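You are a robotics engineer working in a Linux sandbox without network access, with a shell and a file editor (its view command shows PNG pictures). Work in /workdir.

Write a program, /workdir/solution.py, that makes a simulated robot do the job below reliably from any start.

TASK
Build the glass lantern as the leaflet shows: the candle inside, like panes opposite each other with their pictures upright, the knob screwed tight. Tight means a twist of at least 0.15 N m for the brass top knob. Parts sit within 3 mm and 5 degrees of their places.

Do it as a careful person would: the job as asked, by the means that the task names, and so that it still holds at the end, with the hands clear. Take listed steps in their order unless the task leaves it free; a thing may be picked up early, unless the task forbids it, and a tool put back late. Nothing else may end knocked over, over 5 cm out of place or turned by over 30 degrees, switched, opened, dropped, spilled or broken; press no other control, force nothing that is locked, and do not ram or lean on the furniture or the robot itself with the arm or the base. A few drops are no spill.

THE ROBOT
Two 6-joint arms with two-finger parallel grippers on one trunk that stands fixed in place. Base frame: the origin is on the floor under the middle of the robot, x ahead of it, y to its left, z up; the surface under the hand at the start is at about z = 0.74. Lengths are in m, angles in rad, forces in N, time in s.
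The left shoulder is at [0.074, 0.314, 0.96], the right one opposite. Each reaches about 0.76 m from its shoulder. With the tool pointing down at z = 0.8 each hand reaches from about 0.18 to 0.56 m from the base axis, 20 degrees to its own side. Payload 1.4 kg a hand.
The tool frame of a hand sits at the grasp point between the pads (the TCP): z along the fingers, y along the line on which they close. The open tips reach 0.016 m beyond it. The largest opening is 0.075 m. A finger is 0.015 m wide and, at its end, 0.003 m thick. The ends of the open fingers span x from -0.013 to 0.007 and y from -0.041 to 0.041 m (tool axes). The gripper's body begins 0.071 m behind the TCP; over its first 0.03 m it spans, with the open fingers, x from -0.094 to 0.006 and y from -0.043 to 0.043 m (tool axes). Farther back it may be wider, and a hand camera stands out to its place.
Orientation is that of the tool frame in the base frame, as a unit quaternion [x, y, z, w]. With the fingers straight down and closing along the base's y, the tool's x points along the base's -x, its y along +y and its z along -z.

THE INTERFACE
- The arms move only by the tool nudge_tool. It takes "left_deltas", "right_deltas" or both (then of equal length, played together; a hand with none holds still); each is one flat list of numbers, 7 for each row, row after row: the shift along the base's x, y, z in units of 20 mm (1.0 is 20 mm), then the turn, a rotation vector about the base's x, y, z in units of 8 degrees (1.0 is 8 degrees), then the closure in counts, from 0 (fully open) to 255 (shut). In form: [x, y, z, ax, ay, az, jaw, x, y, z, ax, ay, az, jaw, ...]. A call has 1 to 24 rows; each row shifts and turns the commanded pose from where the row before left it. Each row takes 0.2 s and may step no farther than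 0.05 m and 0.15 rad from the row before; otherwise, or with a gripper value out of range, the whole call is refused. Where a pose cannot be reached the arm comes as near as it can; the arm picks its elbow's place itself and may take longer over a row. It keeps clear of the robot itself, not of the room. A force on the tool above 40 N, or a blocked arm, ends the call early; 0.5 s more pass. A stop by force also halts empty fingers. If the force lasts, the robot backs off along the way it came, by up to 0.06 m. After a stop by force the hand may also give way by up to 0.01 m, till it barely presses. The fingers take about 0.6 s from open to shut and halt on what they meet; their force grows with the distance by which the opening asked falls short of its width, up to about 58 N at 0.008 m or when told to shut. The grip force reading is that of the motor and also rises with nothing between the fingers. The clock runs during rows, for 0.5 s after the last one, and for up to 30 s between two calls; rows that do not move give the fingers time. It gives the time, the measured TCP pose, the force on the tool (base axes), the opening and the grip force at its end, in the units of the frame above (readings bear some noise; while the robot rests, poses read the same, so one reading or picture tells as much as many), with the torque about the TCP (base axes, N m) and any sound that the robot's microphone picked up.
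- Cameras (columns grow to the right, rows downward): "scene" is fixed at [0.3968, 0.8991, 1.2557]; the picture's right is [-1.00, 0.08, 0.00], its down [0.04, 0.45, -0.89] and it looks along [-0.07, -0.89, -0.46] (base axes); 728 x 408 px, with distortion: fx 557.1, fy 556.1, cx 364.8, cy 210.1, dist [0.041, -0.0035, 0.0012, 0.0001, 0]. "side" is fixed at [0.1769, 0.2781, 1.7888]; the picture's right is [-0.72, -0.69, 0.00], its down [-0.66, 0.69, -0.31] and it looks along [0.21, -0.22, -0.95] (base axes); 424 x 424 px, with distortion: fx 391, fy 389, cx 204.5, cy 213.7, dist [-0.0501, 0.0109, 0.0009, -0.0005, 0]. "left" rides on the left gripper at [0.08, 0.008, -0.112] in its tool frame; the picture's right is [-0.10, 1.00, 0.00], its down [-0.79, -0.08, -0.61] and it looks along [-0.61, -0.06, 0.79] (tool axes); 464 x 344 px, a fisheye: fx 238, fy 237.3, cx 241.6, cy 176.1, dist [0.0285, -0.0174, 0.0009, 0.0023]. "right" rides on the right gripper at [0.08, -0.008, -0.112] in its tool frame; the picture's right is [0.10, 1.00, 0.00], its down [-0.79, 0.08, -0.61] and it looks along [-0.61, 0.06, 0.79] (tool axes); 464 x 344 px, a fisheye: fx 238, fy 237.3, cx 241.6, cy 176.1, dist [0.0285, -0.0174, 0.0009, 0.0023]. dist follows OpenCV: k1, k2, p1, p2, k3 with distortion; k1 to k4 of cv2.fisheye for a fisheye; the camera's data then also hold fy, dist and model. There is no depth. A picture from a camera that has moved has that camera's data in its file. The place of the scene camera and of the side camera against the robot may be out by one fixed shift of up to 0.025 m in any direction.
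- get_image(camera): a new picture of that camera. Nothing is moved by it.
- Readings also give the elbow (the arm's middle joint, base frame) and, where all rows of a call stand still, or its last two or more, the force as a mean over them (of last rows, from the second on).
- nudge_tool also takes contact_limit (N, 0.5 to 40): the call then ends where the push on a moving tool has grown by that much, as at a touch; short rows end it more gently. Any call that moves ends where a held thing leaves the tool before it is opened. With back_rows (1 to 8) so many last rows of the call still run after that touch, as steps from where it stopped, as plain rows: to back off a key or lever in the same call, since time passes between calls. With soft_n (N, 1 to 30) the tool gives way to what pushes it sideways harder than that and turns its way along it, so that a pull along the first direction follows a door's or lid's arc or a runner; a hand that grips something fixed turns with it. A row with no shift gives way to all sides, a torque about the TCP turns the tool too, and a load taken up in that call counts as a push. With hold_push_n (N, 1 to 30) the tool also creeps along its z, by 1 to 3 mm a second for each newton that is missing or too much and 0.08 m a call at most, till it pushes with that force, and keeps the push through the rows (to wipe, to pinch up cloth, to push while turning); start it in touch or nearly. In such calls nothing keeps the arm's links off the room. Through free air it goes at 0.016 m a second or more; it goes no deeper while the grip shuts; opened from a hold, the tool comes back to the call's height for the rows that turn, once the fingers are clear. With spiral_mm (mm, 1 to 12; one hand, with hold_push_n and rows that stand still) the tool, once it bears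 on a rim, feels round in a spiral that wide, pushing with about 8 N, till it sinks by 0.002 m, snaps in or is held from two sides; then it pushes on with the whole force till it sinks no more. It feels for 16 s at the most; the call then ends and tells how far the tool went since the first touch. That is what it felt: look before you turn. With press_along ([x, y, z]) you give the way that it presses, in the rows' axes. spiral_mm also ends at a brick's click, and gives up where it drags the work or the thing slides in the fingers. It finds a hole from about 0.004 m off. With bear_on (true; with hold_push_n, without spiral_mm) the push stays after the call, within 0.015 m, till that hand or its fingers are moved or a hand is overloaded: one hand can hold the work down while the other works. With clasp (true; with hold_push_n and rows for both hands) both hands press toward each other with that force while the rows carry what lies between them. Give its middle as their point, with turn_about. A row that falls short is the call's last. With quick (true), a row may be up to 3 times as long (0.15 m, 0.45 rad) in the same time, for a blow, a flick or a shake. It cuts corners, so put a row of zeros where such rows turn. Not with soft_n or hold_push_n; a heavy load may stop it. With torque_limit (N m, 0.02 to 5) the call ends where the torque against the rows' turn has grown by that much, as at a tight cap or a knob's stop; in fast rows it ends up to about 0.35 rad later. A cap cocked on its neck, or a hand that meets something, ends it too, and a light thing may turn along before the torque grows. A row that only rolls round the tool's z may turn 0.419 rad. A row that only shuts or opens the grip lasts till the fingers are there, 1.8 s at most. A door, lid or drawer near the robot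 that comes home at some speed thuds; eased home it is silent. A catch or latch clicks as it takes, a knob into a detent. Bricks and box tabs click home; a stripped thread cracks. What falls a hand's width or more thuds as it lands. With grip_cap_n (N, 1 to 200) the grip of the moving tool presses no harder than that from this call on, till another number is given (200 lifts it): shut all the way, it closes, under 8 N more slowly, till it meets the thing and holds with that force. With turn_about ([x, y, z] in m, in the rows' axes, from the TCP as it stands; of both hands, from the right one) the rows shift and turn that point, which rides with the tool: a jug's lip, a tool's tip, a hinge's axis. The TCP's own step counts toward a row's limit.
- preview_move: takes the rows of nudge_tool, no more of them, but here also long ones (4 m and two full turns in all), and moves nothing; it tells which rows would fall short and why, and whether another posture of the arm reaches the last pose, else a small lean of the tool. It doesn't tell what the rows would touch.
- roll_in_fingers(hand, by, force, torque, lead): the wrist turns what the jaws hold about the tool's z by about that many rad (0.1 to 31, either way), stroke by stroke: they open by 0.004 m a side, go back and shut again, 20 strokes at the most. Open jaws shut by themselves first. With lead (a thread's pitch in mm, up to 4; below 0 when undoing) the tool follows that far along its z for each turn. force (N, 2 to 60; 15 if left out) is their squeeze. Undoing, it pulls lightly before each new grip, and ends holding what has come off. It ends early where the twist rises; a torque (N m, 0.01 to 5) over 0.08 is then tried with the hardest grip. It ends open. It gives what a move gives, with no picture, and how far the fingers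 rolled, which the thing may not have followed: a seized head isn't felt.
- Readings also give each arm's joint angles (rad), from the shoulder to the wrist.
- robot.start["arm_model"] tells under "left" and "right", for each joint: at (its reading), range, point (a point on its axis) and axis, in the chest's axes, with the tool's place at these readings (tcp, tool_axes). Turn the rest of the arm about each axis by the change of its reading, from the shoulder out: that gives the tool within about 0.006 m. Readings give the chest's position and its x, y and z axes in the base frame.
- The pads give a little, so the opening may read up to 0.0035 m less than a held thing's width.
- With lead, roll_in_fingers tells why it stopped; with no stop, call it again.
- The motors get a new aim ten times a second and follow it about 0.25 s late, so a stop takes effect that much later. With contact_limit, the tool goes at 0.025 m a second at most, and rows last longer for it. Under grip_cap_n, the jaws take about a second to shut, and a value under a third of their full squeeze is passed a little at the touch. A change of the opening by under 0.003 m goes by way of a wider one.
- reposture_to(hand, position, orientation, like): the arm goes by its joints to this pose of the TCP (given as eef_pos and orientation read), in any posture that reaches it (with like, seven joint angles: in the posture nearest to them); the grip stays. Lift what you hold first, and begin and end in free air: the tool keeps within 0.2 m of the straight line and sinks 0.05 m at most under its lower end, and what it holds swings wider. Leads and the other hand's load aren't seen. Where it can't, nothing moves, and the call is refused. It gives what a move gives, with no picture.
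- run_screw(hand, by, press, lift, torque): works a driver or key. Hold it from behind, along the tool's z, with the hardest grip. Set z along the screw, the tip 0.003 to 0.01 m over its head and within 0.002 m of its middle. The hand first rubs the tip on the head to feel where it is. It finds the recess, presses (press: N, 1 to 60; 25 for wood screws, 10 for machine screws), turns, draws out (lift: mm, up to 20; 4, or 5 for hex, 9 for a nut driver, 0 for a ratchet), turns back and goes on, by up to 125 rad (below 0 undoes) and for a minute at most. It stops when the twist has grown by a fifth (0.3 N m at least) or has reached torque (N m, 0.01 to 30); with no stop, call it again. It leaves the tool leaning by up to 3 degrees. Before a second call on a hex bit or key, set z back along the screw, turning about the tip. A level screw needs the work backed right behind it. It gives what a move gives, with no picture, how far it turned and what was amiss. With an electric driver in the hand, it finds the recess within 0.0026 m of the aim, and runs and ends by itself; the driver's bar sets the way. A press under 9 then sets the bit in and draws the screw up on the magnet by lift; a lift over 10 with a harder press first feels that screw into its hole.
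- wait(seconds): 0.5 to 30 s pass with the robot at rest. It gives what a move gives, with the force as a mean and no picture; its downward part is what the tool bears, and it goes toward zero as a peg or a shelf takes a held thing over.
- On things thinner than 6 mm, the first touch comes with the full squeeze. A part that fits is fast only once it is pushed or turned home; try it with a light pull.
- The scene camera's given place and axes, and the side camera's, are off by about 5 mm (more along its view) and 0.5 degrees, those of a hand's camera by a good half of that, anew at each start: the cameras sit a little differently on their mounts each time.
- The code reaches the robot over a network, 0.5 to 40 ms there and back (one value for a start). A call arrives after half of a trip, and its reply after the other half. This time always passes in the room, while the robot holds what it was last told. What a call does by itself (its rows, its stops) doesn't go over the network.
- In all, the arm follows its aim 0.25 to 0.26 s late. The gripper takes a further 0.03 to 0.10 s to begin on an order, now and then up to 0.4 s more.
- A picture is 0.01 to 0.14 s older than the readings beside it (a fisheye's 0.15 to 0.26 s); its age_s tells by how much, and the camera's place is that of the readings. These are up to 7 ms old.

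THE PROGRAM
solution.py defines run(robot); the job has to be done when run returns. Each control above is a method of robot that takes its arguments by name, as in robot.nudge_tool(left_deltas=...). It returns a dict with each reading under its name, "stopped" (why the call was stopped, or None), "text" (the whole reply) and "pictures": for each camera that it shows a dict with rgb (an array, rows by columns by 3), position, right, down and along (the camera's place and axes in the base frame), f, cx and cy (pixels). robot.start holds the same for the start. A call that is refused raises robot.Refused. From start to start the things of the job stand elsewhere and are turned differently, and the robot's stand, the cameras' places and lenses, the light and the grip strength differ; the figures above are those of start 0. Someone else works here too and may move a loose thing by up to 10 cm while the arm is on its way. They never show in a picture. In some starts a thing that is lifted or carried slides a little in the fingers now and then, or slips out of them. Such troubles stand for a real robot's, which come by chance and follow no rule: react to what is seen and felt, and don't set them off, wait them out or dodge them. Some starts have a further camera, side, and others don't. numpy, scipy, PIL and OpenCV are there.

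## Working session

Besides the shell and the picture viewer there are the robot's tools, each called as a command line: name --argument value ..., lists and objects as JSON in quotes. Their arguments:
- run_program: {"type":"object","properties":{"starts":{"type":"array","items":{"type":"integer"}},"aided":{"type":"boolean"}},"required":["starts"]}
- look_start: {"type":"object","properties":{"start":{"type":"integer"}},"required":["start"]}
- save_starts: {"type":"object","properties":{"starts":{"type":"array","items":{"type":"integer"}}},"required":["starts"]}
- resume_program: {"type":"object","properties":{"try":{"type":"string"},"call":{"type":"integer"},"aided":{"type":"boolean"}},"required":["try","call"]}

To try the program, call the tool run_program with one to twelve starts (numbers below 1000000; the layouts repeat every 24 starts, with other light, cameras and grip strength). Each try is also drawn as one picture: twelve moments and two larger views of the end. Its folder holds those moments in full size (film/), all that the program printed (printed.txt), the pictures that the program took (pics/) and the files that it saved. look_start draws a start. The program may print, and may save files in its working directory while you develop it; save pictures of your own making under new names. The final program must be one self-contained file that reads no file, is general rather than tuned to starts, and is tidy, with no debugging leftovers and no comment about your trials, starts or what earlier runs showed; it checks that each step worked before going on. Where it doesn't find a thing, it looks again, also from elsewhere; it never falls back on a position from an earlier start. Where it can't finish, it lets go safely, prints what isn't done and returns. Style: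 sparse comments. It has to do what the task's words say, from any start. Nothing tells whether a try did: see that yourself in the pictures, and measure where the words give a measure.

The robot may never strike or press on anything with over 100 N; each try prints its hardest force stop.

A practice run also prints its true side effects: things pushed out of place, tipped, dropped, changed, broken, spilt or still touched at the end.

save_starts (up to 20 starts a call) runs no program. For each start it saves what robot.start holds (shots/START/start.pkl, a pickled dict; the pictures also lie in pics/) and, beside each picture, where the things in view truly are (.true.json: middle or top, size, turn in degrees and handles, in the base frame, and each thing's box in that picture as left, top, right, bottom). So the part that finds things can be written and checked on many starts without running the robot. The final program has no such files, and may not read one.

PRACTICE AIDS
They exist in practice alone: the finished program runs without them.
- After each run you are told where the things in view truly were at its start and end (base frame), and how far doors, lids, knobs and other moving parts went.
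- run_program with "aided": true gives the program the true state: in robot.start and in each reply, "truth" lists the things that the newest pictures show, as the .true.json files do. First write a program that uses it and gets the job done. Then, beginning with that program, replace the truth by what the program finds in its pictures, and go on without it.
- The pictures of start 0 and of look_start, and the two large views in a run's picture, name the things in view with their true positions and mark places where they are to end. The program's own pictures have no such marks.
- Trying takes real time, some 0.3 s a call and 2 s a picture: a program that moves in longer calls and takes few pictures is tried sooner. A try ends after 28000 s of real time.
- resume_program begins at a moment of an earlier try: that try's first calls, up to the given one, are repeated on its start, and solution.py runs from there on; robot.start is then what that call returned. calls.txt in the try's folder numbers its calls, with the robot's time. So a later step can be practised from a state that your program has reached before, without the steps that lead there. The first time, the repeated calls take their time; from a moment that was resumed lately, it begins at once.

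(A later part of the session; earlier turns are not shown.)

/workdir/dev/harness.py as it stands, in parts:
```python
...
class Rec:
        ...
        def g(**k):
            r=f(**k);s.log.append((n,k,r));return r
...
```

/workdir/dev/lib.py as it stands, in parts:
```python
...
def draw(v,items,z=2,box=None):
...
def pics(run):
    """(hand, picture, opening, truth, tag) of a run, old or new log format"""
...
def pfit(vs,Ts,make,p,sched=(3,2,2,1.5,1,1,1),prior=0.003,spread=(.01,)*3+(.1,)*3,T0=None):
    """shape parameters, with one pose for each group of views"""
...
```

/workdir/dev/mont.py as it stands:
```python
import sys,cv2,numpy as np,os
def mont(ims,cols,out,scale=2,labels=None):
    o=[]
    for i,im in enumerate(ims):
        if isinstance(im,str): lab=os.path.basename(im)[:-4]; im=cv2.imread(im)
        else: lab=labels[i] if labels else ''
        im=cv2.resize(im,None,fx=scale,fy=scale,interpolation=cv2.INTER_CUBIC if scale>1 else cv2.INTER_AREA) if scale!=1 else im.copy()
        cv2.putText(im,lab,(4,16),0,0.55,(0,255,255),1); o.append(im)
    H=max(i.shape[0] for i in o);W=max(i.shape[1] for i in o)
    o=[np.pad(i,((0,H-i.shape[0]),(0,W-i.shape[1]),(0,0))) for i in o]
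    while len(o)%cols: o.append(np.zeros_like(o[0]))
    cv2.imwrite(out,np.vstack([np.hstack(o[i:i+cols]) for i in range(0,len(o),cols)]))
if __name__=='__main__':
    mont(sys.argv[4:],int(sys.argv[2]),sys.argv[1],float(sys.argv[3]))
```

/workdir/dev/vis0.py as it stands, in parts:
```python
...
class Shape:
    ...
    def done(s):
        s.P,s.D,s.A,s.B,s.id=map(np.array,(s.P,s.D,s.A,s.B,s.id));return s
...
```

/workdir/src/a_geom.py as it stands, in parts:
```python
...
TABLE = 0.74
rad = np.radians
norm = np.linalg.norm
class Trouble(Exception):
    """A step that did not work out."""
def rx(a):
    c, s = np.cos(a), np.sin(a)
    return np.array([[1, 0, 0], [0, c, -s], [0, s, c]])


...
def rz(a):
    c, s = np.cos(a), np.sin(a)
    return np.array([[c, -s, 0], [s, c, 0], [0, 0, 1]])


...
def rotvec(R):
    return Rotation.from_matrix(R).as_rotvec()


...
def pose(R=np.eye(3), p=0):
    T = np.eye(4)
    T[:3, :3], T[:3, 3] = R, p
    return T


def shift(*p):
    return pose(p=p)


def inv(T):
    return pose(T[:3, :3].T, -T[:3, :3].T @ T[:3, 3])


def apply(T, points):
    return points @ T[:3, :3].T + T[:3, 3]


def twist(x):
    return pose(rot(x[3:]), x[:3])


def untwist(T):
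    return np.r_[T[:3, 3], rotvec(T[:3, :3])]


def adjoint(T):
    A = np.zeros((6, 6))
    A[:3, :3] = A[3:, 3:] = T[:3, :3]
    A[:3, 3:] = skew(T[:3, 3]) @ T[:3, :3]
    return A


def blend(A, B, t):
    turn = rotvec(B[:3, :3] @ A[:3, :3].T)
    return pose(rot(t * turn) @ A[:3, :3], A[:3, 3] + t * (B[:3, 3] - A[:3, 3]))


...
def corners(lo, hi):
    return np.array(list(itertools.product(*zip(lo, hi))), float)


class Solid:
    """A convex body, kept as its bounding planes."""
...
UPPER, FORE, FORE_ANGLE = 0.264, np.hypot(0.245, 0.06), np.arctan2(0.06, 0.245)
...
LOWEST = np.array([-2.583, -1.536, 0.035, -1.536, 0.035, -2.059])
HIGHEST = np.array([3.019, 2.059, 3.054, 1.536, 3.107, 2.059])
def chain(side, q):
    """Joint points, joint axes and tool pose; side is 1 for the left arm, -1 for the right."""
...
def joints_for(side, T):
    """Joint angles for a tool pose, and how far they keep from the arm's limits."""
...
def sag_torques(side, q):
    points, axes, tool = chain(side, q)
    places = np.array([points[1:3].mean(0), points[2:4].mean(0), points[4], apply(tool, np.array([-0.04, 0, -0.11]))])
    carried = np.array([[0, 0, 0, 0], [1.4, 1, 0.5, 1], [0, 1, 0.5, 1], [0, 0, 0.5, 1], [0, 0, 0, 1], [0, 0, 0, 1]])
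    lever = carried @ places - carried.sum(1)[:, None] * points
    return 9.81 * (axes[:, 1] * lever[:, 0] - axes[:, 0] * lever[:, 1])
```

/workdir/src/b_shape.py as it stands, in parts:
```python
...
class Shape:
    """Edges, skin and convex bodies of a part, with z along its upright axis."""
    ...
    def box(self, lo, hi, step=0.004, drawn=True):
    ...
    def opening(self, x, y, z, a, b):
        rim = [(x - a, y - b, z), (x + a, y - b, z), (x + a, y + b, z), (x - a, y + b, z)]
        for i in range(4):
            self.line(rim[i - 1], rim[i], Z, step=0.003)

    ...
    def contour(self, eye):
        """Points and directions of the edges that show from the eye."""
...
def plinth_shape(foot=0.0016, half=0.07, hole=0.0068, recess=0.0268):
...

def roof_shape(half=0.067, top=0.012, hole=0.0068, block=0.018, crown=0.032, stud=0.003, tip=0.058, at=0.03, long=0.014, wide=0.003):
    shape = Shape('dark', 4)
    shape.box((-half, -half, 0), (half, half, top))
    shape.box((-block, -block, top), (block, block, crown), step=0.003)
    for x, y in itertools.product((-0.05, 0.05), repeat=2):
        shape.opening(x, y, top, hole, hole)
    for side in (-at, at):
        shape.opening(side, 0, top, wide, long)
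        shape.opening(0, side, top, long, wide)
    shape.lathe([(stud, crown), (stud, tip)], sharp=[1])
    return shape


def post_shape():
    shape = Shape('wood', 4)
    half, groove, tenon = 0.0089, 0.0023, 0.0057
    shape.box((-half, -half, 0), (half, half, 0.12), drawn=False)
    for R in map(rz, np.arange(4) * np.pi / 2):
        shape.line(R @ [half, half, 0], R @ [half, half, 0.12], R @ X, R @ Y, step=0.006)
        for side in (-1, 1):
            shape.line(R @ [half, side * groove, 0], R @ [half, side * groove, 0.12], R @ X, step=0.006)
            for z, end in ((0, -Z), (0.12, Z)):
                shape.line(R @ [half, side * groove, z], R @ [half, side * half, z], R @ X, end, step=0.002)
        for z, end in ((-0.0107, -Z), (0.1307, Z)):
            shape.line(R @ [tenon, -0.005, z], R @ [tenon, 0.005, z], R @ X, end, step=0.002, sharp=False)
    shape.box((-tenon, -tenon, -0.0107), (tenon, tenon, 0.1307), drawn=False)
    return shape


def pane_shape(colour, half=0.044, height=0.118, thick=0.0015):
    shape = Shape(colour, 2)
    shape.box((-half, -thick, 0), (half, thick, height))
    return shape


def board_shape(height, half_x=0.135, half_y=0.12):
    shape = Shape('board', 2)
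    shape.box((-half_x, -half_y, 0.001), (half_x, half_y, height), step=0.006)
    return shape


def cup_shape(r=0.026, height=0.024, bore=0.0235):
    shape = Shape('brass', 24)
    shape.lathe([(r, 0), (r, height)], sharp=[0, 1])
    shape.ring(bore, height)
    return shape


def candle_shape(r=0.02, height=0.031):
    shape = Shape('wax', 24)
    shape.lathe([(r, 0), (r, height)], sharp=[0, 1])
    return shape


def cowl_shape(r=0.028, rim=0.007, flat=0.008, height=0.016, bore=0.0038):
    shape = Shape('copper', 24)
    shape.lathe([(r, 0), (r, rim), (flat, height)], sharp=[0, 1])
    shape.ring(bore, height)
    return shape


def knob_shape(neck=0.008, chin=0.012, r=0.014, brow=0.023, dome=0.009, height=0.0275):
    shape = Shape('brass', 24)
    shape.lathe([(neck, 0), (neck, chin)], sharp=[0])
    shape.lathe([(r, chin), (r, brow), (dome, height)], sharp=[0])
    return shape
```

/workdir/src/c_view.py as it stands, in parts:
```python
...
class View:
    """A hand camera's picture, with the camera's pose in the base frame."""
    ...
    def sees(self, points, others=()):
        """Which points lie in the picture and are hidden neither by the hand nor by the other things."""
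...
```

View /workdir/v/a.png

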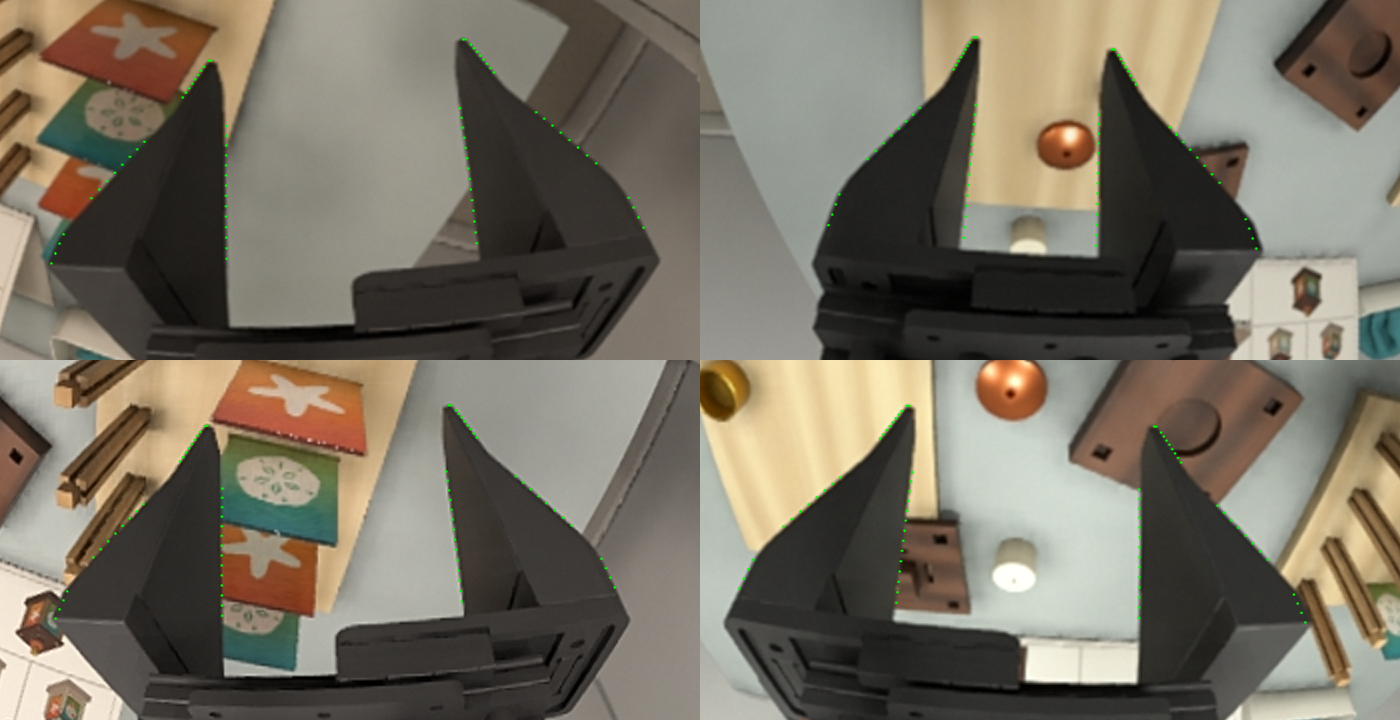

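```bash
cd /workdir; python - <<'E'
import json,numpy as np,cv2
c=json.load(open('start0/pics/000_scene.json'));R=np.c_[c['right'],c['down'],c['along']];K=np.array([[c['f'],0,c['cx']],[0,c['fy'],c['cy']],[0,0,1]])
def ray(u,v):
    m=cv2.undistortPoints(np.array([[[u/2.5,v/2.5]]]),K,np.array(c['dist']))[0,0];return R@np.r_[m,1]
for z in (.80,.82,.84,.86):
    print(z,[np.round(c['position']+ray(*p)*(z-c['position'][2])/ray(*p)[2],3) for p in ((1365,838),(1095,440),(1352,945),(1475,680))])
for p in((950,342),(1145,1015),(333,845),(468,515)): print(np.round(c['position']+ray(*p)*(.74-c['position'][2])/ray(*p)[2],3))
E
cd src; cat > d_arm.py <<'E'


# ---------------------------------------------------------------- arms

FINGER = [(0.016, -0.011, 0.003), (-0.0085, -0.025, 0.0065), (-0.023, -0.035, 0.012), (-0.05, -0.053, 0.023)]
FINGERS = {side: [Solid([(x, side * y, z) for z, far, thick in part for x in (far, 0.007) for y in (0, thick)])
                  for part in (FINGER[:2], FINGER[1:] + [(-0.066, -0.066, 0.023)])] for side in (-1, 1)}
BODY = Solid(corners((-0.094, -0.046, -0.16), (0.01, 0.046, -0.062)))
CAMERA = Solid(corners((0.06, -0.03, -0.145), (0.11, 0.03, -0.1)))
SHELF = Solid(corners((-0.3, -0.39, 0.3), (0.135, 0.39, 0.855)))
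FULL_OPENING = 0.075
JOINT_DRAG = np.array([2, 3.8, 3.2, 2, 2.5, 2.2]) * 1e-3


def rind(solid, step):
    """Points on the edges and faces of a solid, about one step apart."""
    rows = []
    for a, b, c in solid.points[ConvexHull(solid.points).simplices]:
        n = int(2 * max(norm(a - b), norm(b - c), norm(c - a)) / step) + 1
        rows += [a + (b - a) * i / n + (c - a) * j / n for i in range(n + 1) for j in range(n + 1 - i)]
    rows = np.vstack([solid.points, rows])
    return rows[np.unique(np.round(rows / step), axis=0, return_index=True)[1]]


FINGER_RIND = {side: np.vstack([rind(low, 0.005), rind(high, 0.01)]) for side, (low, high) in FINGERS.items()}
HAND_RIND = np.vstack([rind(BODY, 0.016), rind(CAMERA, 0.014)])


def finger_outline(opening):
    shape = Shape(None, 1)
    strokes = [((7.5, 2.5, 11), (7.5, 5.7, -7.5), 8), ((7.5, 10.7, -23), (7.5, 19.8, -45), 8), ((7.5, 22.5, -53), (7.5, 22.3, -64), 4),
               ((-13.1, 0, 8), (-37.9, 0, -30), 14), ((7.5, 0.8, 12.9), (7.5, 2.2, 12.9), 2)]
    for side, (a, b, count) in itertools.product((-1, 1), strokes):
        a, b = ((np.array(p) / 1000 + opening / 2 * Y) * [1, side, 1] for p in (a, b))
        shape.line(a, b, X, step=norm(a - b) / count)
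    return shape


class Arm:
    """One arm: its calibration, its motions in true poses, and its camera."""

    def __init__(self, robot, name):
        self.robot, self.name, self.side = robot, name, 1 if name == 'left' else -1
        self.errors = np.zeros(18)  # joint offsets, sag per N m, twist of the camera about the TCP
        self.read(robot.start)
        self.aim, self.way, self.bias = self.q, np.zeros(6), np.zeros(6)
        self.jaw, self.held, self.grip = FULL_OPENING, None, None
        picture = robot.start['pictures'][name]
        axes = Rotation.from_matrix(np.c_[picture['right'], picture['down'], picture['along']]).as_matrix()
        self.mount = inv(self.tool()) @ pose(axes, picture['position'])

    def read(self, reply):
        self.q = np.delete(reply[self.name + '_joint angles'], 2)
        self.opening = reply[self.name + '_opening']
        self.force, self.torque = np.array(reply[self.name + '_ft_force']), np.array(reply[self.name + '_ft_torque'])

    def true(self, q):
        return q + self.errors[:6] + self.errors[6:12] * sag_torques(self.side, q)

    def tool(self, q=None):
        return chain(self.side, self.true(self.q if q is None else q))[2]

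    def solve(self, T):
        """The joint readings at which the tool truly has this pose, and their margin."""
        q, margin = joints_for(self.side, T)
        if margin < -0.2:
            return q, margin
        span = UPPER ** 2 + FORE ** 2 + 2 * UPPER * FORE * np.cos(q[2] - FORE_ANGLE)
        q = 2 * q - self.true(q - self.errors[:6]) - self.errors[:6]
        return q, min((q - LOWEST).min(), (HIGHEST - q).min(), min(q[2] - FORE_ANGLE, np.arccos(min(1, (span - UPPER ** 2 - FORE ** 2) / (2 * UPPER * FORE)))) - 0.3)

    def send(self, aims, **options):
        """Runs through joint aims; tells whether all of them were carried out."""
        closure = float(np.clip(255 * (1 - self.jaw / FULL_OPENING), 0, 255))
        for first in range(0, len(aims), 24):
            rows, last = [], chain(self.side, self.aim)[2]
            for self.aim in aims[first:first + 24]:
                T = chain(self.side, self.aim)[2]
                rows += [*(T - last)[:3, 3] / 0.02, *rotvec(T[:3, :3] @ last[:3, :3].T) / rad(8), closure]
                last = T
            reply = self.robot.nudge_tool(**{self.name + '_deltas': [float(v) for v in rows]}, **options)
            self.read(reply)
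            if reply['stopped'] or 'out of reach' in reply['text']:
                self.resume()
                return False
        return True

    def resume(self):
        """Takes up the command from where the arm stands, after the robot has dropped it."""
        self.aim, self.way = self.q, np.zeros(6)

    def follow(self, path, loaded=False, rest=2, **options):
        """Follows joint readings, leading each joint by its friction. In contact (loaded) the free-air bias is kept."""
        if not loaded:
            self.bias = self.aim - self.q - self.way * JOINT_DRAG
        aims, last = [], self.aim - self.bias - self.way * JOINT_DRAG
        for q in path:
            moved = abs(q - last) > 7e-4
            self.way, last = np.where(moved, np.sign(q - last), self.way), np.where(moved, q, last)
            aims.append(np.clip(q + self.bias + self.way * JOINT_DRAG, LOWEST, HIGHEST))
        return self.send(aims + aims[-1:] * rest, **options)

    def commanded(self):
        return self.tool(self.aim - self.bias - self.way * JOINT_DRAG)

    def line(self, A, B, step):
        turn = norm(rotvec(A[:3, :3].T @ B[:3, :3]))
        count = int(max(norm((B - A)[:3, 3]) / step, turn / min(0.1, 6 * step))) + 1
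        solved = [self.solve(blend(A, B, (k + 1) / count)) for k in range(count)]
        if min(margin for _, margin in solved) < -0.04:
            raise Trouble('a straight move is out of reach')
        return [q for q, _ in solved]

    def slide(self, T, step=0.01, loaded=False, **options):
        return self.follow(self.line(self.commanded() if loaded else self.tool(), T, step), loaded, **options)

    def settle(self, T, within=0.001):
        for _ in range(4):
            off = untwist(inv(self.tool()) @ T)
            if norm(off[:3]) < within and norm(off[3:]) < 8 * within:
                break
            self.slide(T, rest=1)

    def set_jaw(self, opening):
        self.jaw = opening
        self.send([self.aim] * 2)

    def look(self):
        view = View(self.robot.get_image(camera=self.name)['pictures'][self.name])
        view.arm, view.q, view.opening = self, self.q, self.opening
        self.place(view)
        return view

    def place(self, view):
        view.tool = self.tool(view.q)
        view.pose = view.tool @ twist(self.errors[12:]) @ self.mount
        view.blockers = [(FINGERS[s], view.tool @ shift(0, s * view.opening / 2, 0), 8e-4) for s in (-1, 1)]
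        view.blockers.append(([BODY], view.tool, 0.006))

    def find_fingers(self, views):
        """Corrects the camera's place on the hand by where the fingers show."""
        offsets = []
        for view in views:
            view.blockers, shape = [], finger_outline(view.opening)
            fits = [Fit([view], shape, view.tool, [0.003] * 3 + [1e-5] * 3, 6, seed=view.tool @ shift(x, y, 0))
                    for x in (-0.004, 0, 0.004) for y in (-0.002, 0.002)]
            offsets.append((inv(view.tool) @ max(fits, key=lambda fit: fit.match).pose)[:3, 3])
        self.mount = shift(*-np.median(offsets, 0)) @ self.mount
        for view in views:
            self.place(view)
E
cat > e_calib.py <<'E'


# ---------------------------------------------------------------- calibration

class Calibration:
    """Least squares for both arms' errors and the poses of the things that they have sighted."""

    SPREAD = np.r_[0.03, 0.04, 0.04, 0.06, 0.06, 0.06, 0.002, 0.004, 0.005, 0.015, 0.015, 0.015, [4e-4] * 3, [0.006] * 3]

    def __init__(self, arms):
        self.arms, self.marks, self.sightings = arms, [], []
        self.cov = np.diag(np.tile(self.SPREAD, 2) ** 2)

    def terms(self, view, mark, seen, noise):
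        """Error of one sighting, its slopes against all unknowns, and its covariance."""
        arm, W = view.arm, self.marks[mark][0]
        points, axes, tool = chain(arm.side, arm.true(view.q))
        back = adjoint(inv(W))
        joints = back @ np.c_[np.cross(points, axes), axes].T
        J = np.zeros((6, 36 + 6 * len(self.marks)))
        first = 18 * self.arms.index(arm)
        J[:, first:first + 18] = np.c_[joints, joints * sag_torques(arm.side, view.q), back @ adjoint(tool)]
        J[:, 36 + 6 * mark:42 + 6 * mark] = -np.eye(6)
        error = untwist(inv(W) @ tool @ twist(arm.errors[12:]) @ arm.mount @ seen)
        return error, J, noise + 0.0015 ** 2 * joints @ joints.T

    def add(self, view, thing, fit):
        """Takes in a sighting; a thing that is not where it was counts as a new mark."""
        seen = inv(view.pose) @ fit.pose
        noise = np.linalg.inv(fit.info + 1e-2 * np.eye(6))
        if thing.mark is not None:
            turns = [pose(rz(2 * np.pi * k / thing.shape.folds)) for k in range(thing.shape.folds)]
            turn = max(turns, key=lambda S: (fit.pose @ S)[:3, 0] @ self.marks[thing.mark][0][:3, 0])
            seen, noise = seen @ turn, adjoint(inv(turn)) @ noise @ adjoint(inv(turn)).T
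            error, J, cov = self.terms(view, thing.mark, seen, noise)
            if error @ np.linalg.solve(cov + J @ self.cov @ J.T + np.diag([1e-3] * 3 + [5e-3] * 3) ** 2, error) > 40:
                thing.mark = None
        if thing.mark is None:
            thing.mark = len(self.marks)
            self.marks.append([view.pose @ seen, thing.name != 'roof'])
        self.sightings.append((view, thing.mark, seen, noise))
        for _ in range(2):
            self.improve()

    def improve(self):
        size = 36 + 6 * len(self.marks)
        H = np.diag(np.r_[np.tile(self.SPREAD, 2) ** -2, np.ones(size - 36)])
        b = -H @ np.r_[self.arms[0].errors, self.arms[1].errors, np.zeros(size - 36)]
        for k, (W, on_table) in enumerate(self.marks):
            if on_table:
                index, weight = 36 + 6 * k + np.array([2, 3, 4]), np.array([0.001, 0.002, 0.002]) ** -2
                H[index, index] += weight
                b[index] += weight * [TABLE - W[2, 3], -W[2, 1], W[2, 0]]
        for sighting in self.sightings:
            error, J, cov = self.terms(*sighting)
            weight = np.linalg.inv(cov)
            weight /= 1 + (error @ weight @ error / 30 if sighting is not self.sightings[-1] else 0)
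            H += J.T @ weight @ J
            b -= J.T @ weight @ error
        self.cov = np.linalg.inv(H)
        step = self.cov @ b
        for arm, part in zip(self.arms, step[:36].reshape(2, 18)):
            arm.errors = arm.errors + part
        for mark, part in zip(self.marks, step[36:].reshape(-1, 6)):
            mark[0] = mark[0] @ twist(part)
E
cat > /workdir/dev/cal0.py <<'E'
exec(open('/workdir/dev/lib.py').read())
class Th:
    def __init__(s,name,shape,T): s.name,s.shape,s.pose,s.mark=name,shape,T,None
class FakeR: pass
SH={'lantern plinth':('plinth',plinth_shape(),.013),'lantern roof':('roof',roof_shape(),.029),'pane board':('rack',board_shape(.018),.009),'roof board':('board',board_shape(.012),.006),
'grooved post':('post',post_shape(),.06),'starfish pane':('starfish',pane_shape('orange'),.059),'sand dollar pane':('dollar',pane_shape('green'),.059),'brass candle cup':('cup',cup_shape(),.012),'stub candle':('candle',candle_shape(),.0185),'copper cowl':('cowl',cowl_shape(),.008),'brass top knob':('knob',knob_shape(),.014)}
def truth_things(tr):
    out=[]
    for t in tr:
        n,sh,dz=SH[t['name']];a=rad(t['yaw']+(90 if n in('rack','board') else 0));R=rz(a)
        if n in('starfish','dollar'): R=R@rx(-rad(t['tilt']))
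        o=Th(n,sh,pose(R,t['centre'])@shift(0,0,-dz));o.tilt=t['tilt'];out.append(o)
    return out
def load(run):
    P,st=pics(run);r=FakeR();r.start=st;arms=[Arm(r,'left'),Arm(r,'right')];vs=[]
    for h,p,op,tr,tag in P:
        a=arms[h=='right'];v=View(p);v.arm=a;v.opening=op;v.tag=tag;v.truth=tr
        v.q=joints_for(a.side,pose(Rotation.from_matrix(np.c_[p['right'],p['down'],p['along']]).as_matrix(),p['position'])@inv(a.mount))[0];a.place(v);vs.append(v)
    for a in arms: a.find_fingers([v for v in vs if v.arm is a and v.opening>.07][:5]);[a.place(v) for v in vs if v.arm is a]
    return arms,vs,truth_things(st['truth'])
def calib_truth(run,verbose=False):
    arms,vs,things=load(run);cal=Calibration(arms);done=set();big=[t for t in things if t.name in('plinth','roof','rack','board')];g=np.random.default_rng(0)
    for rnd in range(3):
      for t in sorted(big,key=lambda t:t.name!='plinth'):
        if rnd==0 and t.name!='plinth': continue
        for i,v in enumerate(vs):
            if (i,t.name) in done: continue
            v.arm.place(v);T=t.pose if t.mark is None else cal.marks[t.mark][0]
            P=apply(T,t.shape.contour(apply(inv(T),v.eye))[0]);oth=[o for o in things if o is not t and o.name not in('rack','board')]
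            if v.sees(P,oth).mean()<.6 or norm(v.eye-T[:3,3])>.52: continue
            known=sum(s[0].arm is v.arm for s in cal.sightings)
            seeds=[T]+([] if known>=3 else [v.pose@twist(np.r_[0,0,0,g.normal(0,.05,3)])@inv(v.pose)@T for _ in range(25)])
            f=max((Fit([v],t.shape,S,[.03]*3+[.1]*3,8 if known<5 else 4,others=oth if known>=3 else ()) for S in seeds),key=lambda f:f.match)
            if verbose: print(rnd,i,t.name,round(f.match,2),f.count)
            if f.match>(.7 if known<3 else .55): cal.add(v,t,f);done.add((i,t.name))
    for _ in range(3): cal.improve()
    for v in vs: v.arm.place(v)
    return arms,vs,things,cal
if __name__=='__main__':
  for s in range(24,36):
    t0=time.time();arms,vs,things,cal=calib_truth(f'006_start{s}')
    e=np.array([cal.terms(*x)[0] for x in cal.sightings]);chi=[x@np.linalg.solve(c,x) for x,_,c in (cal.terms(*y) for y in cal.sightings)]
    print(s,'n',len(e),'marks',len(cal.marks),'rms',e[:,:3].std(0)*1e3,np.degrees(e[:,3:].std(0)),'chi',np.percentile(chi,[50,90]),'off',*[(cal.marks[t.mark][0]-t.pose)[:3,3]*1e3 for t in things if t.mark is not None],'%.0fs'%(time.time()-t0))
    print('    ',np.degrees(arms[0].errors[:6]),np.degrees(arms[0].errors[7:12]),np.degrees(arms[1].errors[:6]),np.degrees(arms[1].errors[7:12]))
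    pickle.dump(([(a.errors,a.mount) for a in arms],{t.name:cal.marks[t.mark][0] for t in things if t.mark is not None}),open(f'/tmp/cal_{s}.pkl','wb'))
E
cd /workdir; python dev/cal0.py
```

```text
0.8 [array([0.128, 0.369, 0.8  ]), array([ 0.163, -0.131,  0.8  ]), array([0.161, 0.44 , 0.8  ]), array([0.011, 0.236, 0.8  ])]
0.82 [array([0.14 , 0.393, 0.82 ]), array([ 0.173, -0.085,  0.82 ]), array([0.171, 0.46 , 0.82 ]), array([0.028, 0.265, 0.82 ])]
0.84 [array([0.151, 0.416, 0.84 ]), array([ 0.184, -0.04 ,  0.84 ]), array([0.182, 0.48 , 0.84 ]), array([0.045, 0.294, 0.84 ])]
0.86 [array([0.163, 0.439, 0.86 ]), array([0.194, 0.005, 0.86 ]), array([0.192, 0.501, 0.86 ]), array([0.062, 0.323, 0.86 ])]
[ 0.237 -0.544  0.74 ]
[0.245 0.418 0.74 ]
[0.669 0.258 0.74 ]
[ 0.677 -0.155  0.74 ]
24 n 24 marks 7 rms [2.22 2.48 7.19] [3.89 1.08 0.54] chi [ 6.16 59.28] off [-4.37  5.4   1.4 ] [-4.42  8.37  3.72] [1.49 2.77 0.07] [ -5.34 -14.81  -4.89] 5s
     [-1.93 -0.91 -3.73  2.59 -2.44 -0.62] [ 0.06  0.69 -0.78 -0.14  0.21] [ 0.89 -0.94 -0.52  0.04  1.68  3.88] [0.07 0.02 1.1  0.21 0.08]
25 n 20 marks 6 rms [1.33 1.53 2.02] [0.94 1.22 0.65] chi [ 5.87 33.93] off [ 7.9   1.8  -0.68] [ 8.29  3.22 -4.79] [ 3.94  2.03 -0.75] [-10.37   3.58   1.52] 4s
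     [-0.9  -1.   -1.2  -1.22 -0.39  1.44] [0.04 0.33 0.37 0.64 0.11] [ 0.65 -0.51  0.15 -2.62  0.87  0.98] [ 0.04 -0.01  0.39  0.06  0.26]
26 n 20 marks 6 rms [1.44 2.   2.4 ] [0.54 0.43 0.21] chi [ 5.25 17.81] off [-8.75 -3.42 -0.66] [-11.53  -4.67  -2.67] [-12.22  -4.38   0.12] 5s
     [ 0.76  0.39 -2.03  1.92  0.85 -1.13] [-0.    0.3   0.47 -0.15  0.19] [-0.74 -0.37 -1.39  3.58 -0.45 -3.21] [ 0.1   0.21 -0.59  0.01  0.22]
27 n 17 marks 4 rms [2.32 3.04 2.45] [3.39 1.94 0.48] chi [  8.17 112.68] off [ -8.19 -11.56  -0.34] [-17.49 -10.54  -0.02] [ -1.65 -10.17  -0.82] 5s
     [ 1.32 -0.59 -0.78 -0.05 -1.82 -3.74] [ 0.12  0.08 -0.07 -0.47  0.24] [-1.94 -1.    0.97  3.21  0.32  0.62] [ 0.07  0.02  0.52 -0.37  0.16]
28 n 15 marks 5 rms [1.76 1.02 1.4 ] [0.58 0.46 0.17] chi [ 5.64 22.89] off [ 15.93 -10.92   2.48] [ 10.51 -14.07  -0.55] [ 6.99 -8.83  0.13] [ 9.38  0.83 -3.1 ] 5s
     [ 0.56  0.2  -2.21 -3.   -1.55  1.69] [-0.03  0.11  0.91  1.26  0.19] [-1.37  0.92 -1.48  0.46  0.94 -2.06] [ 0.   -0.09  0.47  0.31  0.22]
29 n 23 marks 7 rms [1.84 1.08 1.84] [0.49 0.38 0.18] chi [ 3.46 23.77] off [-8.66  3.38  0.32] [-4.78  8.7  -1.06] [-3.88  5.12 -1.13] 5s
     [-1.5   0.   -1.83  2.94 -1.62 -2.03] [ 0.03  0.32  0.31 -0.07  0.15] [ 0.24 -0.77  0.61  0.05 -1.04 -0.96] [ 0.05 -0.04  0.48  0.26  0.21]
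30 n 20 marks 7 rms [4.14 1.99 4.59] [0.74 1.4  0.33] chi [ 9.45 57.42] off [  0.5  -12.9   -0.59] [-13.32   5.77   5.45] [ -5.19 -12.82   0.06] 5s
     [ 1.01 -0.26 -0.56 -0.75 -0.81  0.48] [ 0.03 -0.03  0.57 -0.39  0.02] [-1.05 -1.71  1.99  0.65  1.29 -0.39] [ 0.13 -0.17  0.53 -0.06  0.2 ]
31 n 9 marks 2 rms [ 2.86  5.97 12.16] [1.27 1.14 0.39] chi [ 40.74 998.98] off [ -7.8  -49.37   5.68] [-11.68 -36.03  -5.78] 5s
     [ 4.94 -0.36 -1.2  -3.37 -1.52 -2.12] [ 0.03 -0.08 -0.23  0.4   0.09] [-1.57  1.83 -2.71  6.42  6.28  3.12] [-0.67  0.79 -0.37  0.64 -0.02]
32 n 20 marks 3 rms [1.03 1.28 1.74] [1.19 0.57 0.29] chi [10.18 39.74] off [-15.08   9.9    0.21] [-11.05   6.3    1.04] [-7.05  4.3  -0.17] 6s
     [-0.55 -0.31 -1.37  3.11  2.47 -3.16] [ 0.01  0.38  0.4  -0.2   0.23] [ 1.21 -0.07  0.64  0.78  0.06  1.65] [-0.03 -0.05  0.99  0.55  0.18]
33 n 20 marks 9 rms [1.96 1.75 2.22] [1.29 0.92 0.29] chi [ 9.33 96.88] off [-2.59 11.9  -0.49] [-16.17  -8.35  40.46] [ 0.94  9.39 -0.33] 5s
     [-1.26  1.   -1.66  3.11  2.28  2.3 ] [-0.02  0.15 -0.18 -0.99  0.16] [ 1.77 -3.55 -0.49 -3.11 -0.2  -0.89] [ 0.23  0.34 -0.58  0.08  0.17]
34 n 21 marks 9 rms [1.86 1.66 2.2 ] [0.59 0.99 0.41] chi [ 6.83 59.17] off [ -3.86 -11.62   1.  ] [-10.77 -17.51  -0.41] [  8.72 -13.    -0.75] [ 4.59 -6.24 -0.17] 5s
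     [ 2.73  1.46 -1.5   1.36  2.46 -3.89] [-0.08 -0.04  0.61  0.2   0.13] [-0.88  0.36 -0.86  3.39  1.29 -2.33] [-0.    0.16  0.28  0.26  0.23]
35 n 20 marks 6 rms [1.84 1.7  3.9 ] [3.19 1.44 0.34] chi [ 12.74 132.71] off [-1.15  4.    2.48] [13.92 -2.06 -8.42] [-1.62  8.03 -1.96] [6.12 7.94 0.53] 5s
     [-1.67 -0.75 -3.28  1.9  -1.36 -1.68] [ 0.14  0.47 -0.16  0.69  0.29] [ 2.17 -0.52 -1.42 -1.34  2.02 -4.04] [0.08 0.1  0.44 0.11 0.09]
```

```bash
cd /workdir; sed -i 's/^SHELF = .*/SHELF = Solid(corners((-0.3, -0.425, 0.79), (0.155, 0.425, 0.85)))/' src/d_arm.py; cat > /tmp/g.py <<'E'
__name__='x';exec(open('/workdir/dev/cal0.py').read())
g=np.random.default_rng(0);V=[];Ts=[]
for run in ('005_start3','003_start0'):
    arms,vs,things=load(run);t=[t for t in things if t.name=='roof'][0]
    for v in vs:
        if 'roof' in v.tag:
            seeds=[v.pose@twist(np.r_[g.normal(0,.004,3),g.normal(0,.04,3)])@inv(v.pose)@t.pose for _ in range(60)]
            f=max((Fit([v],t.shape,S,[.03]*3+[.1]*3,8) for S in seeds),key=lambda f:f.match);print(f.match,f.count);V.append([v]);Ts.append(f.pose)
mk=lambda *p:roof_shape(.067,*p)
p,Ts=pfit(V,Ts,mk,[.012,.0068,.018,.032,.003,.058,.03,.014,.003],(4,4,3,3,2,2,1.5,1,1,1))
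mont([draw(v[0],[(mk(*p),T)],3,600) for v,T in list(zip(V,Ts))[1:]],3,'/workdir/v/a.png',1)
E
python /tmp/g.py
```

```text
0.6173546688631376 463
0.658309613679896 469
0.6708775442761612 426
0.6971511356542849 458
0.7077555663817874 464
0.7011063784226377 461
0.6381819378038457 445
p [11.11  6.79 19.81 31.01  1.78 55.28 31.24 14.52  3.21] 
sd [0.08 0.03 0.03 0.1  0.04 0.15 0.04 0.07 0.03] med 0.1813899129629135 0.4833211824297905 7
```

View /workdir/v/a.png

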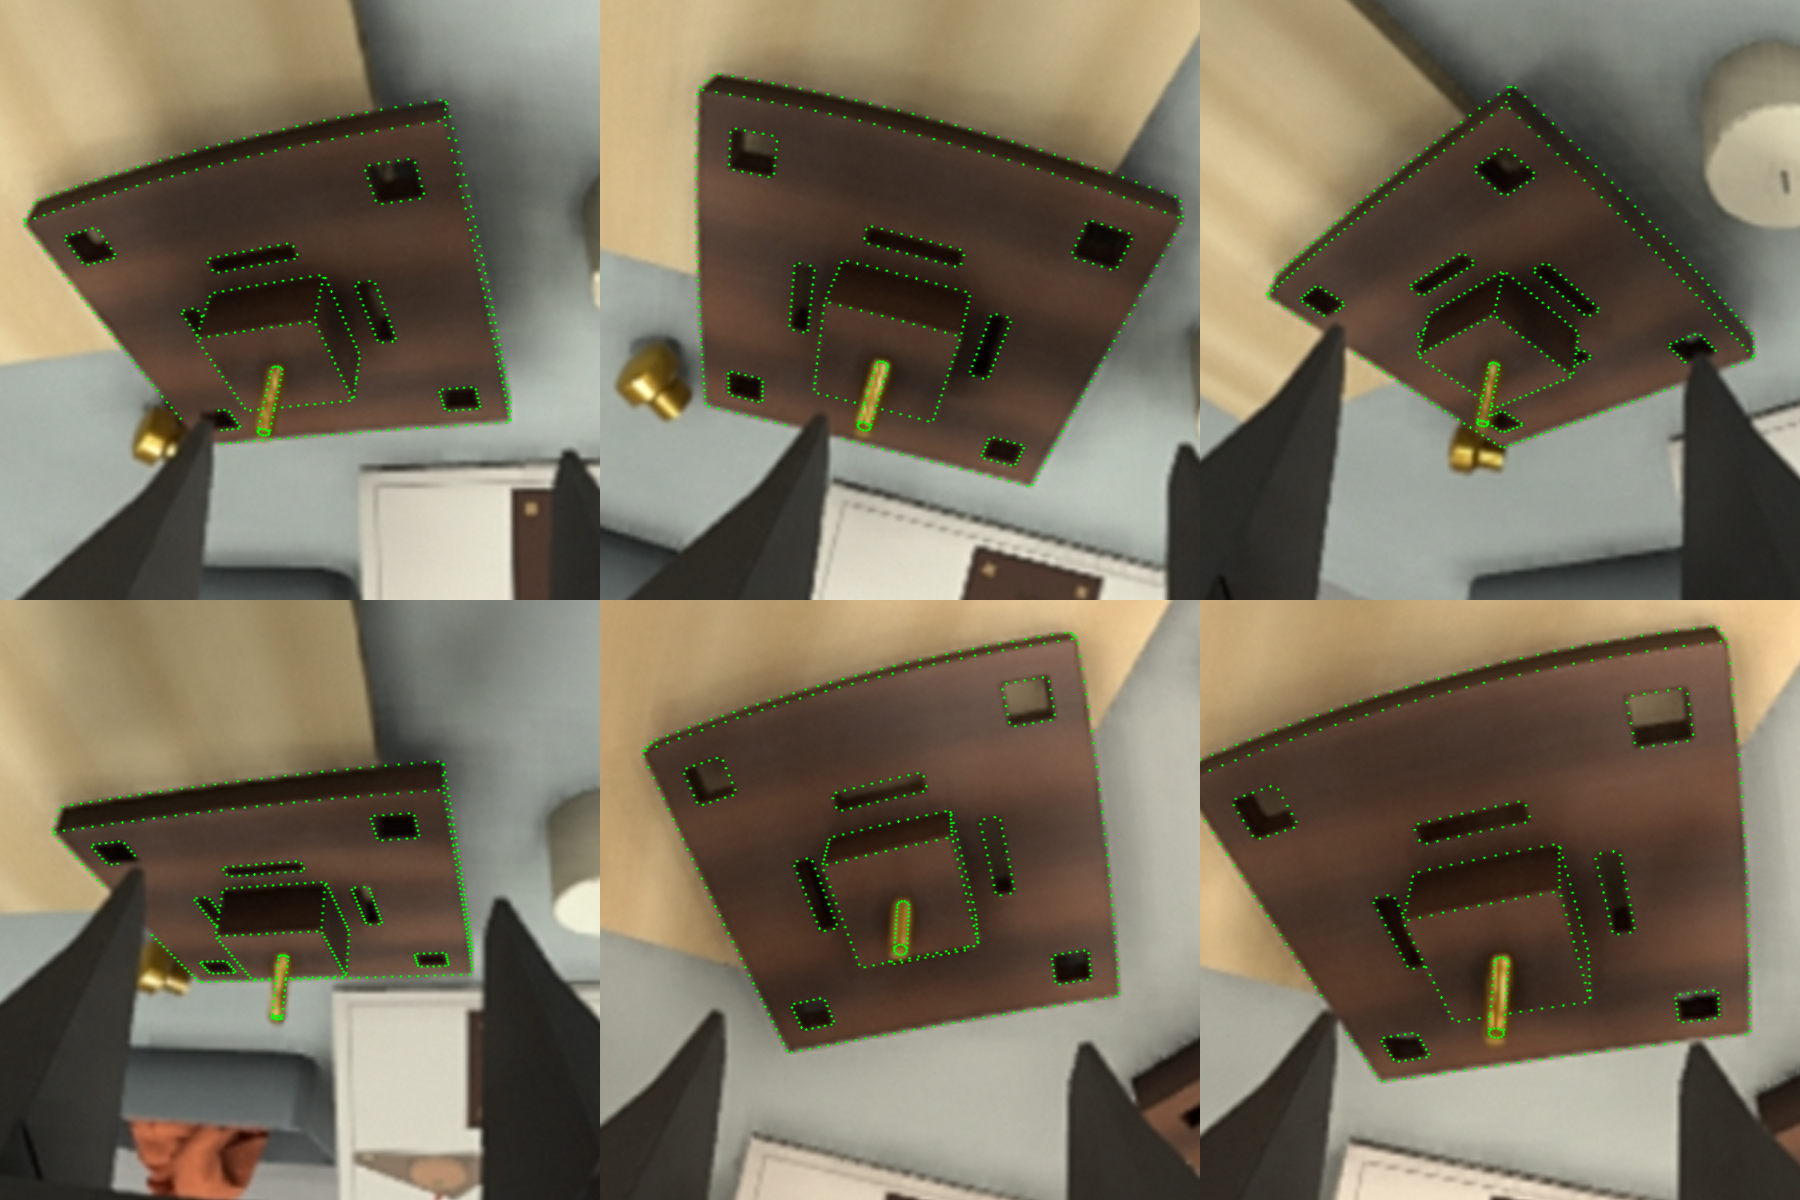

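```bash
cd /workdir; python - <<'E'
import re
s=open('src/b_shape.py').read()
a=s.index('def roof_shape');b=s.index('def post_shape')
s=s[:a]+'''def roof_shape():
    shape = Shape('dark', 4)
    shape.box((-0.067, -0.067, 0.0009), (0.067, 0.067, 0.012))
    shape.box((-0.0199, -0.0199, 0.012), (0.0199, 0.0199, 0.032), step=0.003)
    shape.box((-0.003, -0.003, 0.032), (0.003, 0.003, 0.058), drawn=False)
    for x, y in itertools.product((-0.05, 0.05), repeat=2):
        shape.opening(x, y, 0.012, 0.0068, 0.0068)
    for side in (-0.0312, 0.0312):
        shape.opening(side, 0, 0.012, 0.0032, 0.0146)
        shape.opening(0, side, 0.012, 0.0146, 0.0032)
    return shape


'''+s[b:]
open('src/b_shape.py','w').write(s)
E
cat > /tmp/g.py <<'E'
__name__='x';exec(open('/workdir/dev/cal0.py').read())
g=np.random.default_rng(0);ims=[]
arms,vs,things=load('005_start3');arms,v2,t2=load('003_start0')
def get(name,sel,things,R=None,n=60):
    t=[t for t in things if t.name==name][0];V=[];Ts=[]
    for v in sel:
        T0=t.pose if R is None else R(t.pose)
        seeds=[v.pose@twist(np.r_[g.normal(0,.004,3),g.normal(0,.04,3)])@inv(v.pose)@T0 for _ in range(n)]
        f=max((Fit([v],t.shape,S,[.01]*3+[.05,.05,.01],8) for S in seeds),key=lambda f:f.match*min(f.count,60));print(name,round(f.match,2),f.count,end='; ');V.append([v]);Ts.append(f.pose)
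    return V,Ts
for name,sel,mk,p in (('cup',vs[19:23],lambda *p:cup_shape(.026,*p),[.024,.0235]),('candle',vs[23:28]+vs[33:34],lambda *p:candle_shape(.0203,*p),[.031]),('cowl',vs[28:33],lambda *p:cowl_shape(.028,p[0],.008,p[1],p[2]),[.007,.016,.0038])):
    V,Ts=get(name,sel,things);p,Ts=pfit(V,Ts,mk,p,spread=(.01,)*3+(.05,.05,.01))
    ims+=[draw(v[0],[(mk(*p),T)],4,360) for v,T in zip(V,Ts)]
mont(ims,5,'/workdir/v/a.png',1)
E
python /tmp/g.py
```

```text
cup 0.75 131; cup 0.69 138; cup 0.68 138; cup 0.79 137; p [22.68 22.93] 
sd [0.12 0.05] med 0.21817095577716827 0.2757400721311569 4
candle 0.84 83; candle 0.7 84; candle 0.74 83; candle 0.87 83; candle 0.82 83; candle 0.84 82; p [32.77] 
sd [0.13] med 0.22792476043105125 0.41593003273010254 6
cowl 0.89 78; cowl 0.72 87; cowl 0.73 87; cowl 0.74 87; cowl 0.74 87; p [ 9.28 16.29  3.63] 
sd [0.1  0.12 0.07] med 0.11678120493888855 0.15272434800863266 5
```

View /workdir/v/a.png

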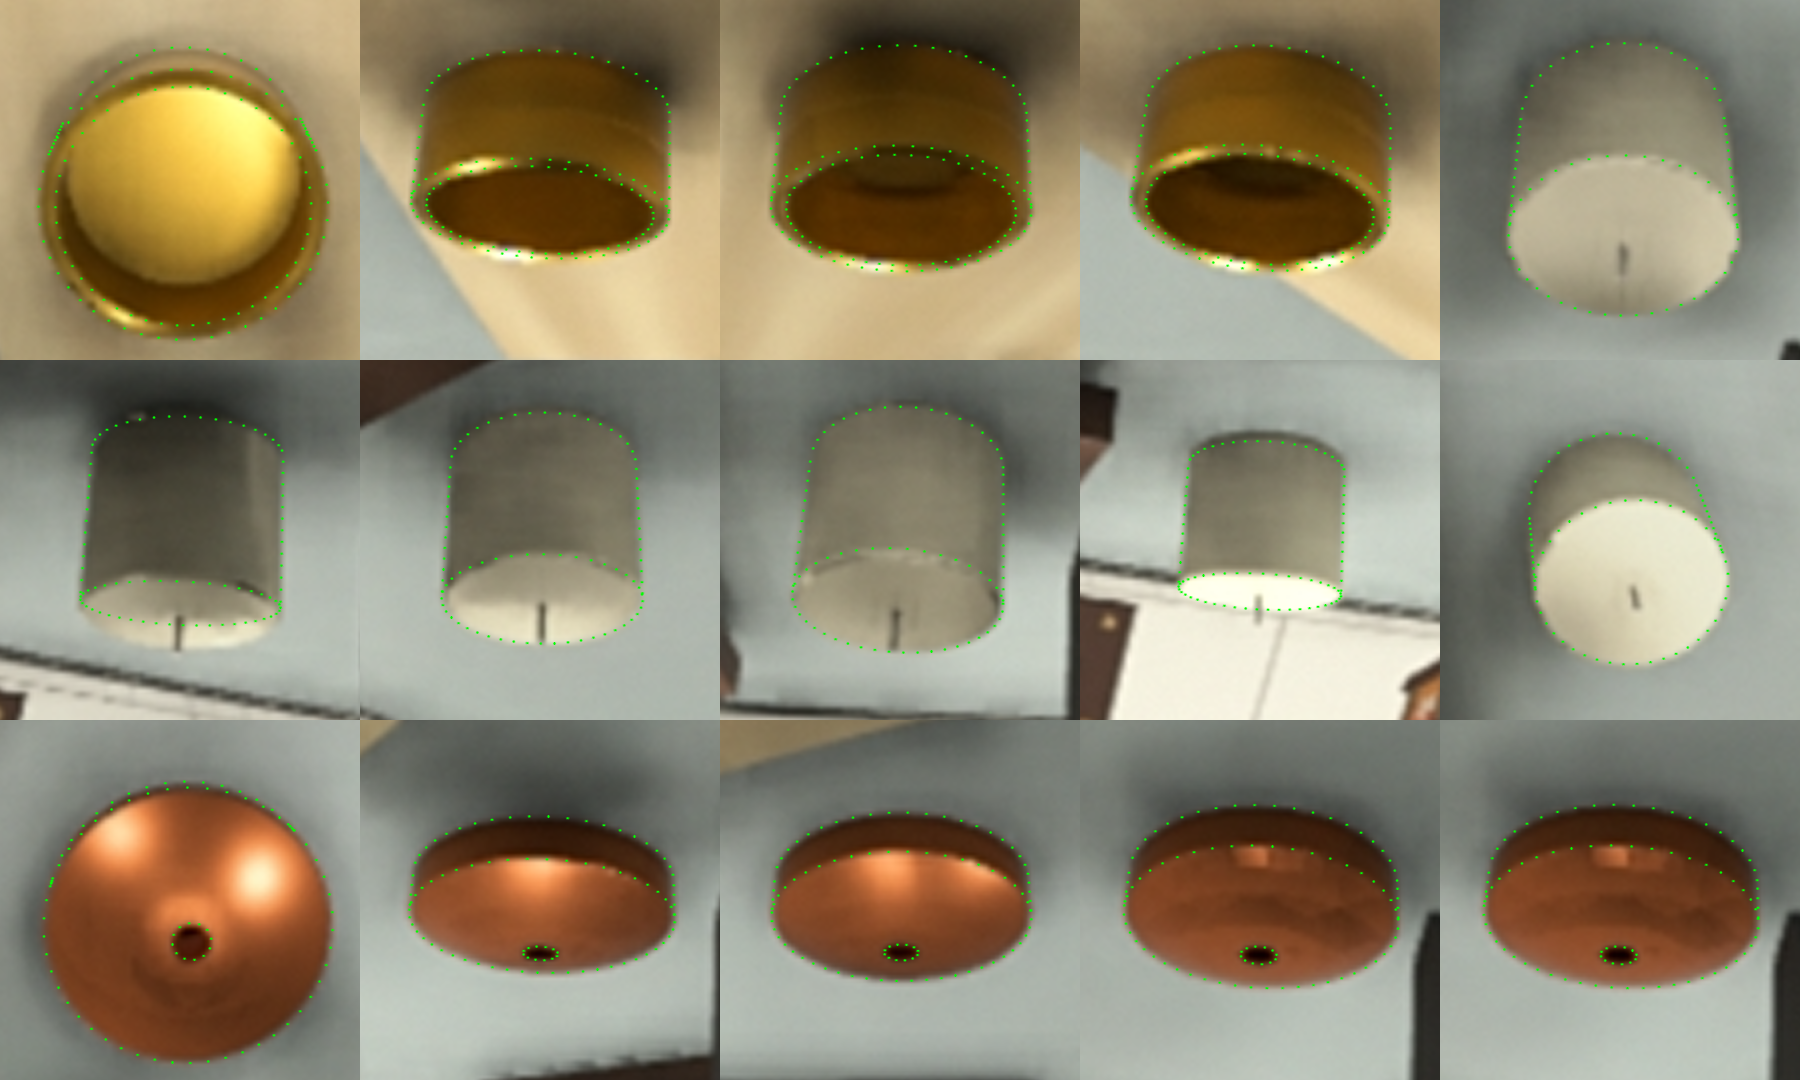

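```bash
cd /workdir; sed -i 's/def cup_shape(r=0.026, height=0.024, bore=0.0235)/def cup_shape(r=0.026, height=0.0232, bore=0.023)/; s/def candle_shape(r=0.02, height=0.031)/def candle_shape(r=0.0203, height=0.033)/; s/def cowl_shape(r=0.028, rim=0.007, flat=0.008, height=0.016, bore=0.0038)/def cowl_shape(r=0.028, rim=0.0092, flat=0.008, height=0.016, bore=0.0037)/' src/b_shape.py
cat > /tmp/g.py <<'E'
__name__='x';exec(open('/workdir/dev/cal0.py').read())
ims=[];B={}
for s in (24,25,26,28,29,32,34):
    arms,vs,things,cal=calib_truth(f'006_start{s}')
    for v,m,seen,noise in cal.sightings:
        e,_,c=cal.terms(v,m,seen,noise);t=[t for t in things if t.mark==m];n=t[0].name if t else 'old';chi=e@np.linalg.solve(c,e)
        B.setdefault(n,[]).append(chi)
        if (chi>25 or not t) and len(ims)<12:
            t=min(things,key=lambda t:norm(t.pose[:3,3]-cal.marks[m][0][:3,3])+(t.name not in('plinth','roof','rack','board')));ims.append(draw(v,[(t.shape,v.pose@seen)],2,450));print(s,t.name,chi.round(),e[:3]*1e3,np.degrees(e[3:]))
print({n:(len(b),np.percentile(b,[50,90])) for n,b in B.items()})
mont(ims,4,'/workdir/v/a.png',1)
E
python /tmp/g.py
```

```text
24 plinth 32.0 [ 2.39  1.5  -3.78] [-0.82 -0.07  0.07]
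24 board 36.0 [ 0.45  3.05 -6.81] [ 2.81 -1.44  0.27]
24 board 25.0 [ 1.2  -0.7   5.64] [ 5.16 -3.17  0.91]
24 rack 28.0 [-1.21 -1.1   2.47] [5.46 0.54 0.39]
25 roof 13.0 [ 3.84 -0.23  2.34] [-0.97 -0.51  0.61]
25 roof 17.0 [-4.53 -0.67 -2.73] [ 0.88  0.73 -0.67]
25 board 177.0 [-5.82 -1.39  4.  ] [-0.06 -0.61  0.01]
26 roof 0.0 [ 0. -0.  0.] [ 0. -0. -0.]
26 roof 70.0 [ 1.55  5.   -0.65] [-0.87 -0.33  0.55]
26 board 49.0 [ 2.58 -0.84 -7.11] [-0.64  0.28 -0.23]
26 rack 98.0 [ 4.15  3.14 10.1 ] [-10.15  -7.05  -0.28]
28 roof 0.0 [-0.  0. -0.] [ 0. -0.  0.]
{'plinth': (55, array([ 6.17, 19.86])), 'roof': (36, array([ 3.85, 11.95])), 'board': (22, array([18.5 , 56.11])), 'rack': (7, array([ 7.97, 58.46])), 'old': (23, array([ 3.71, 61.69]))}
```

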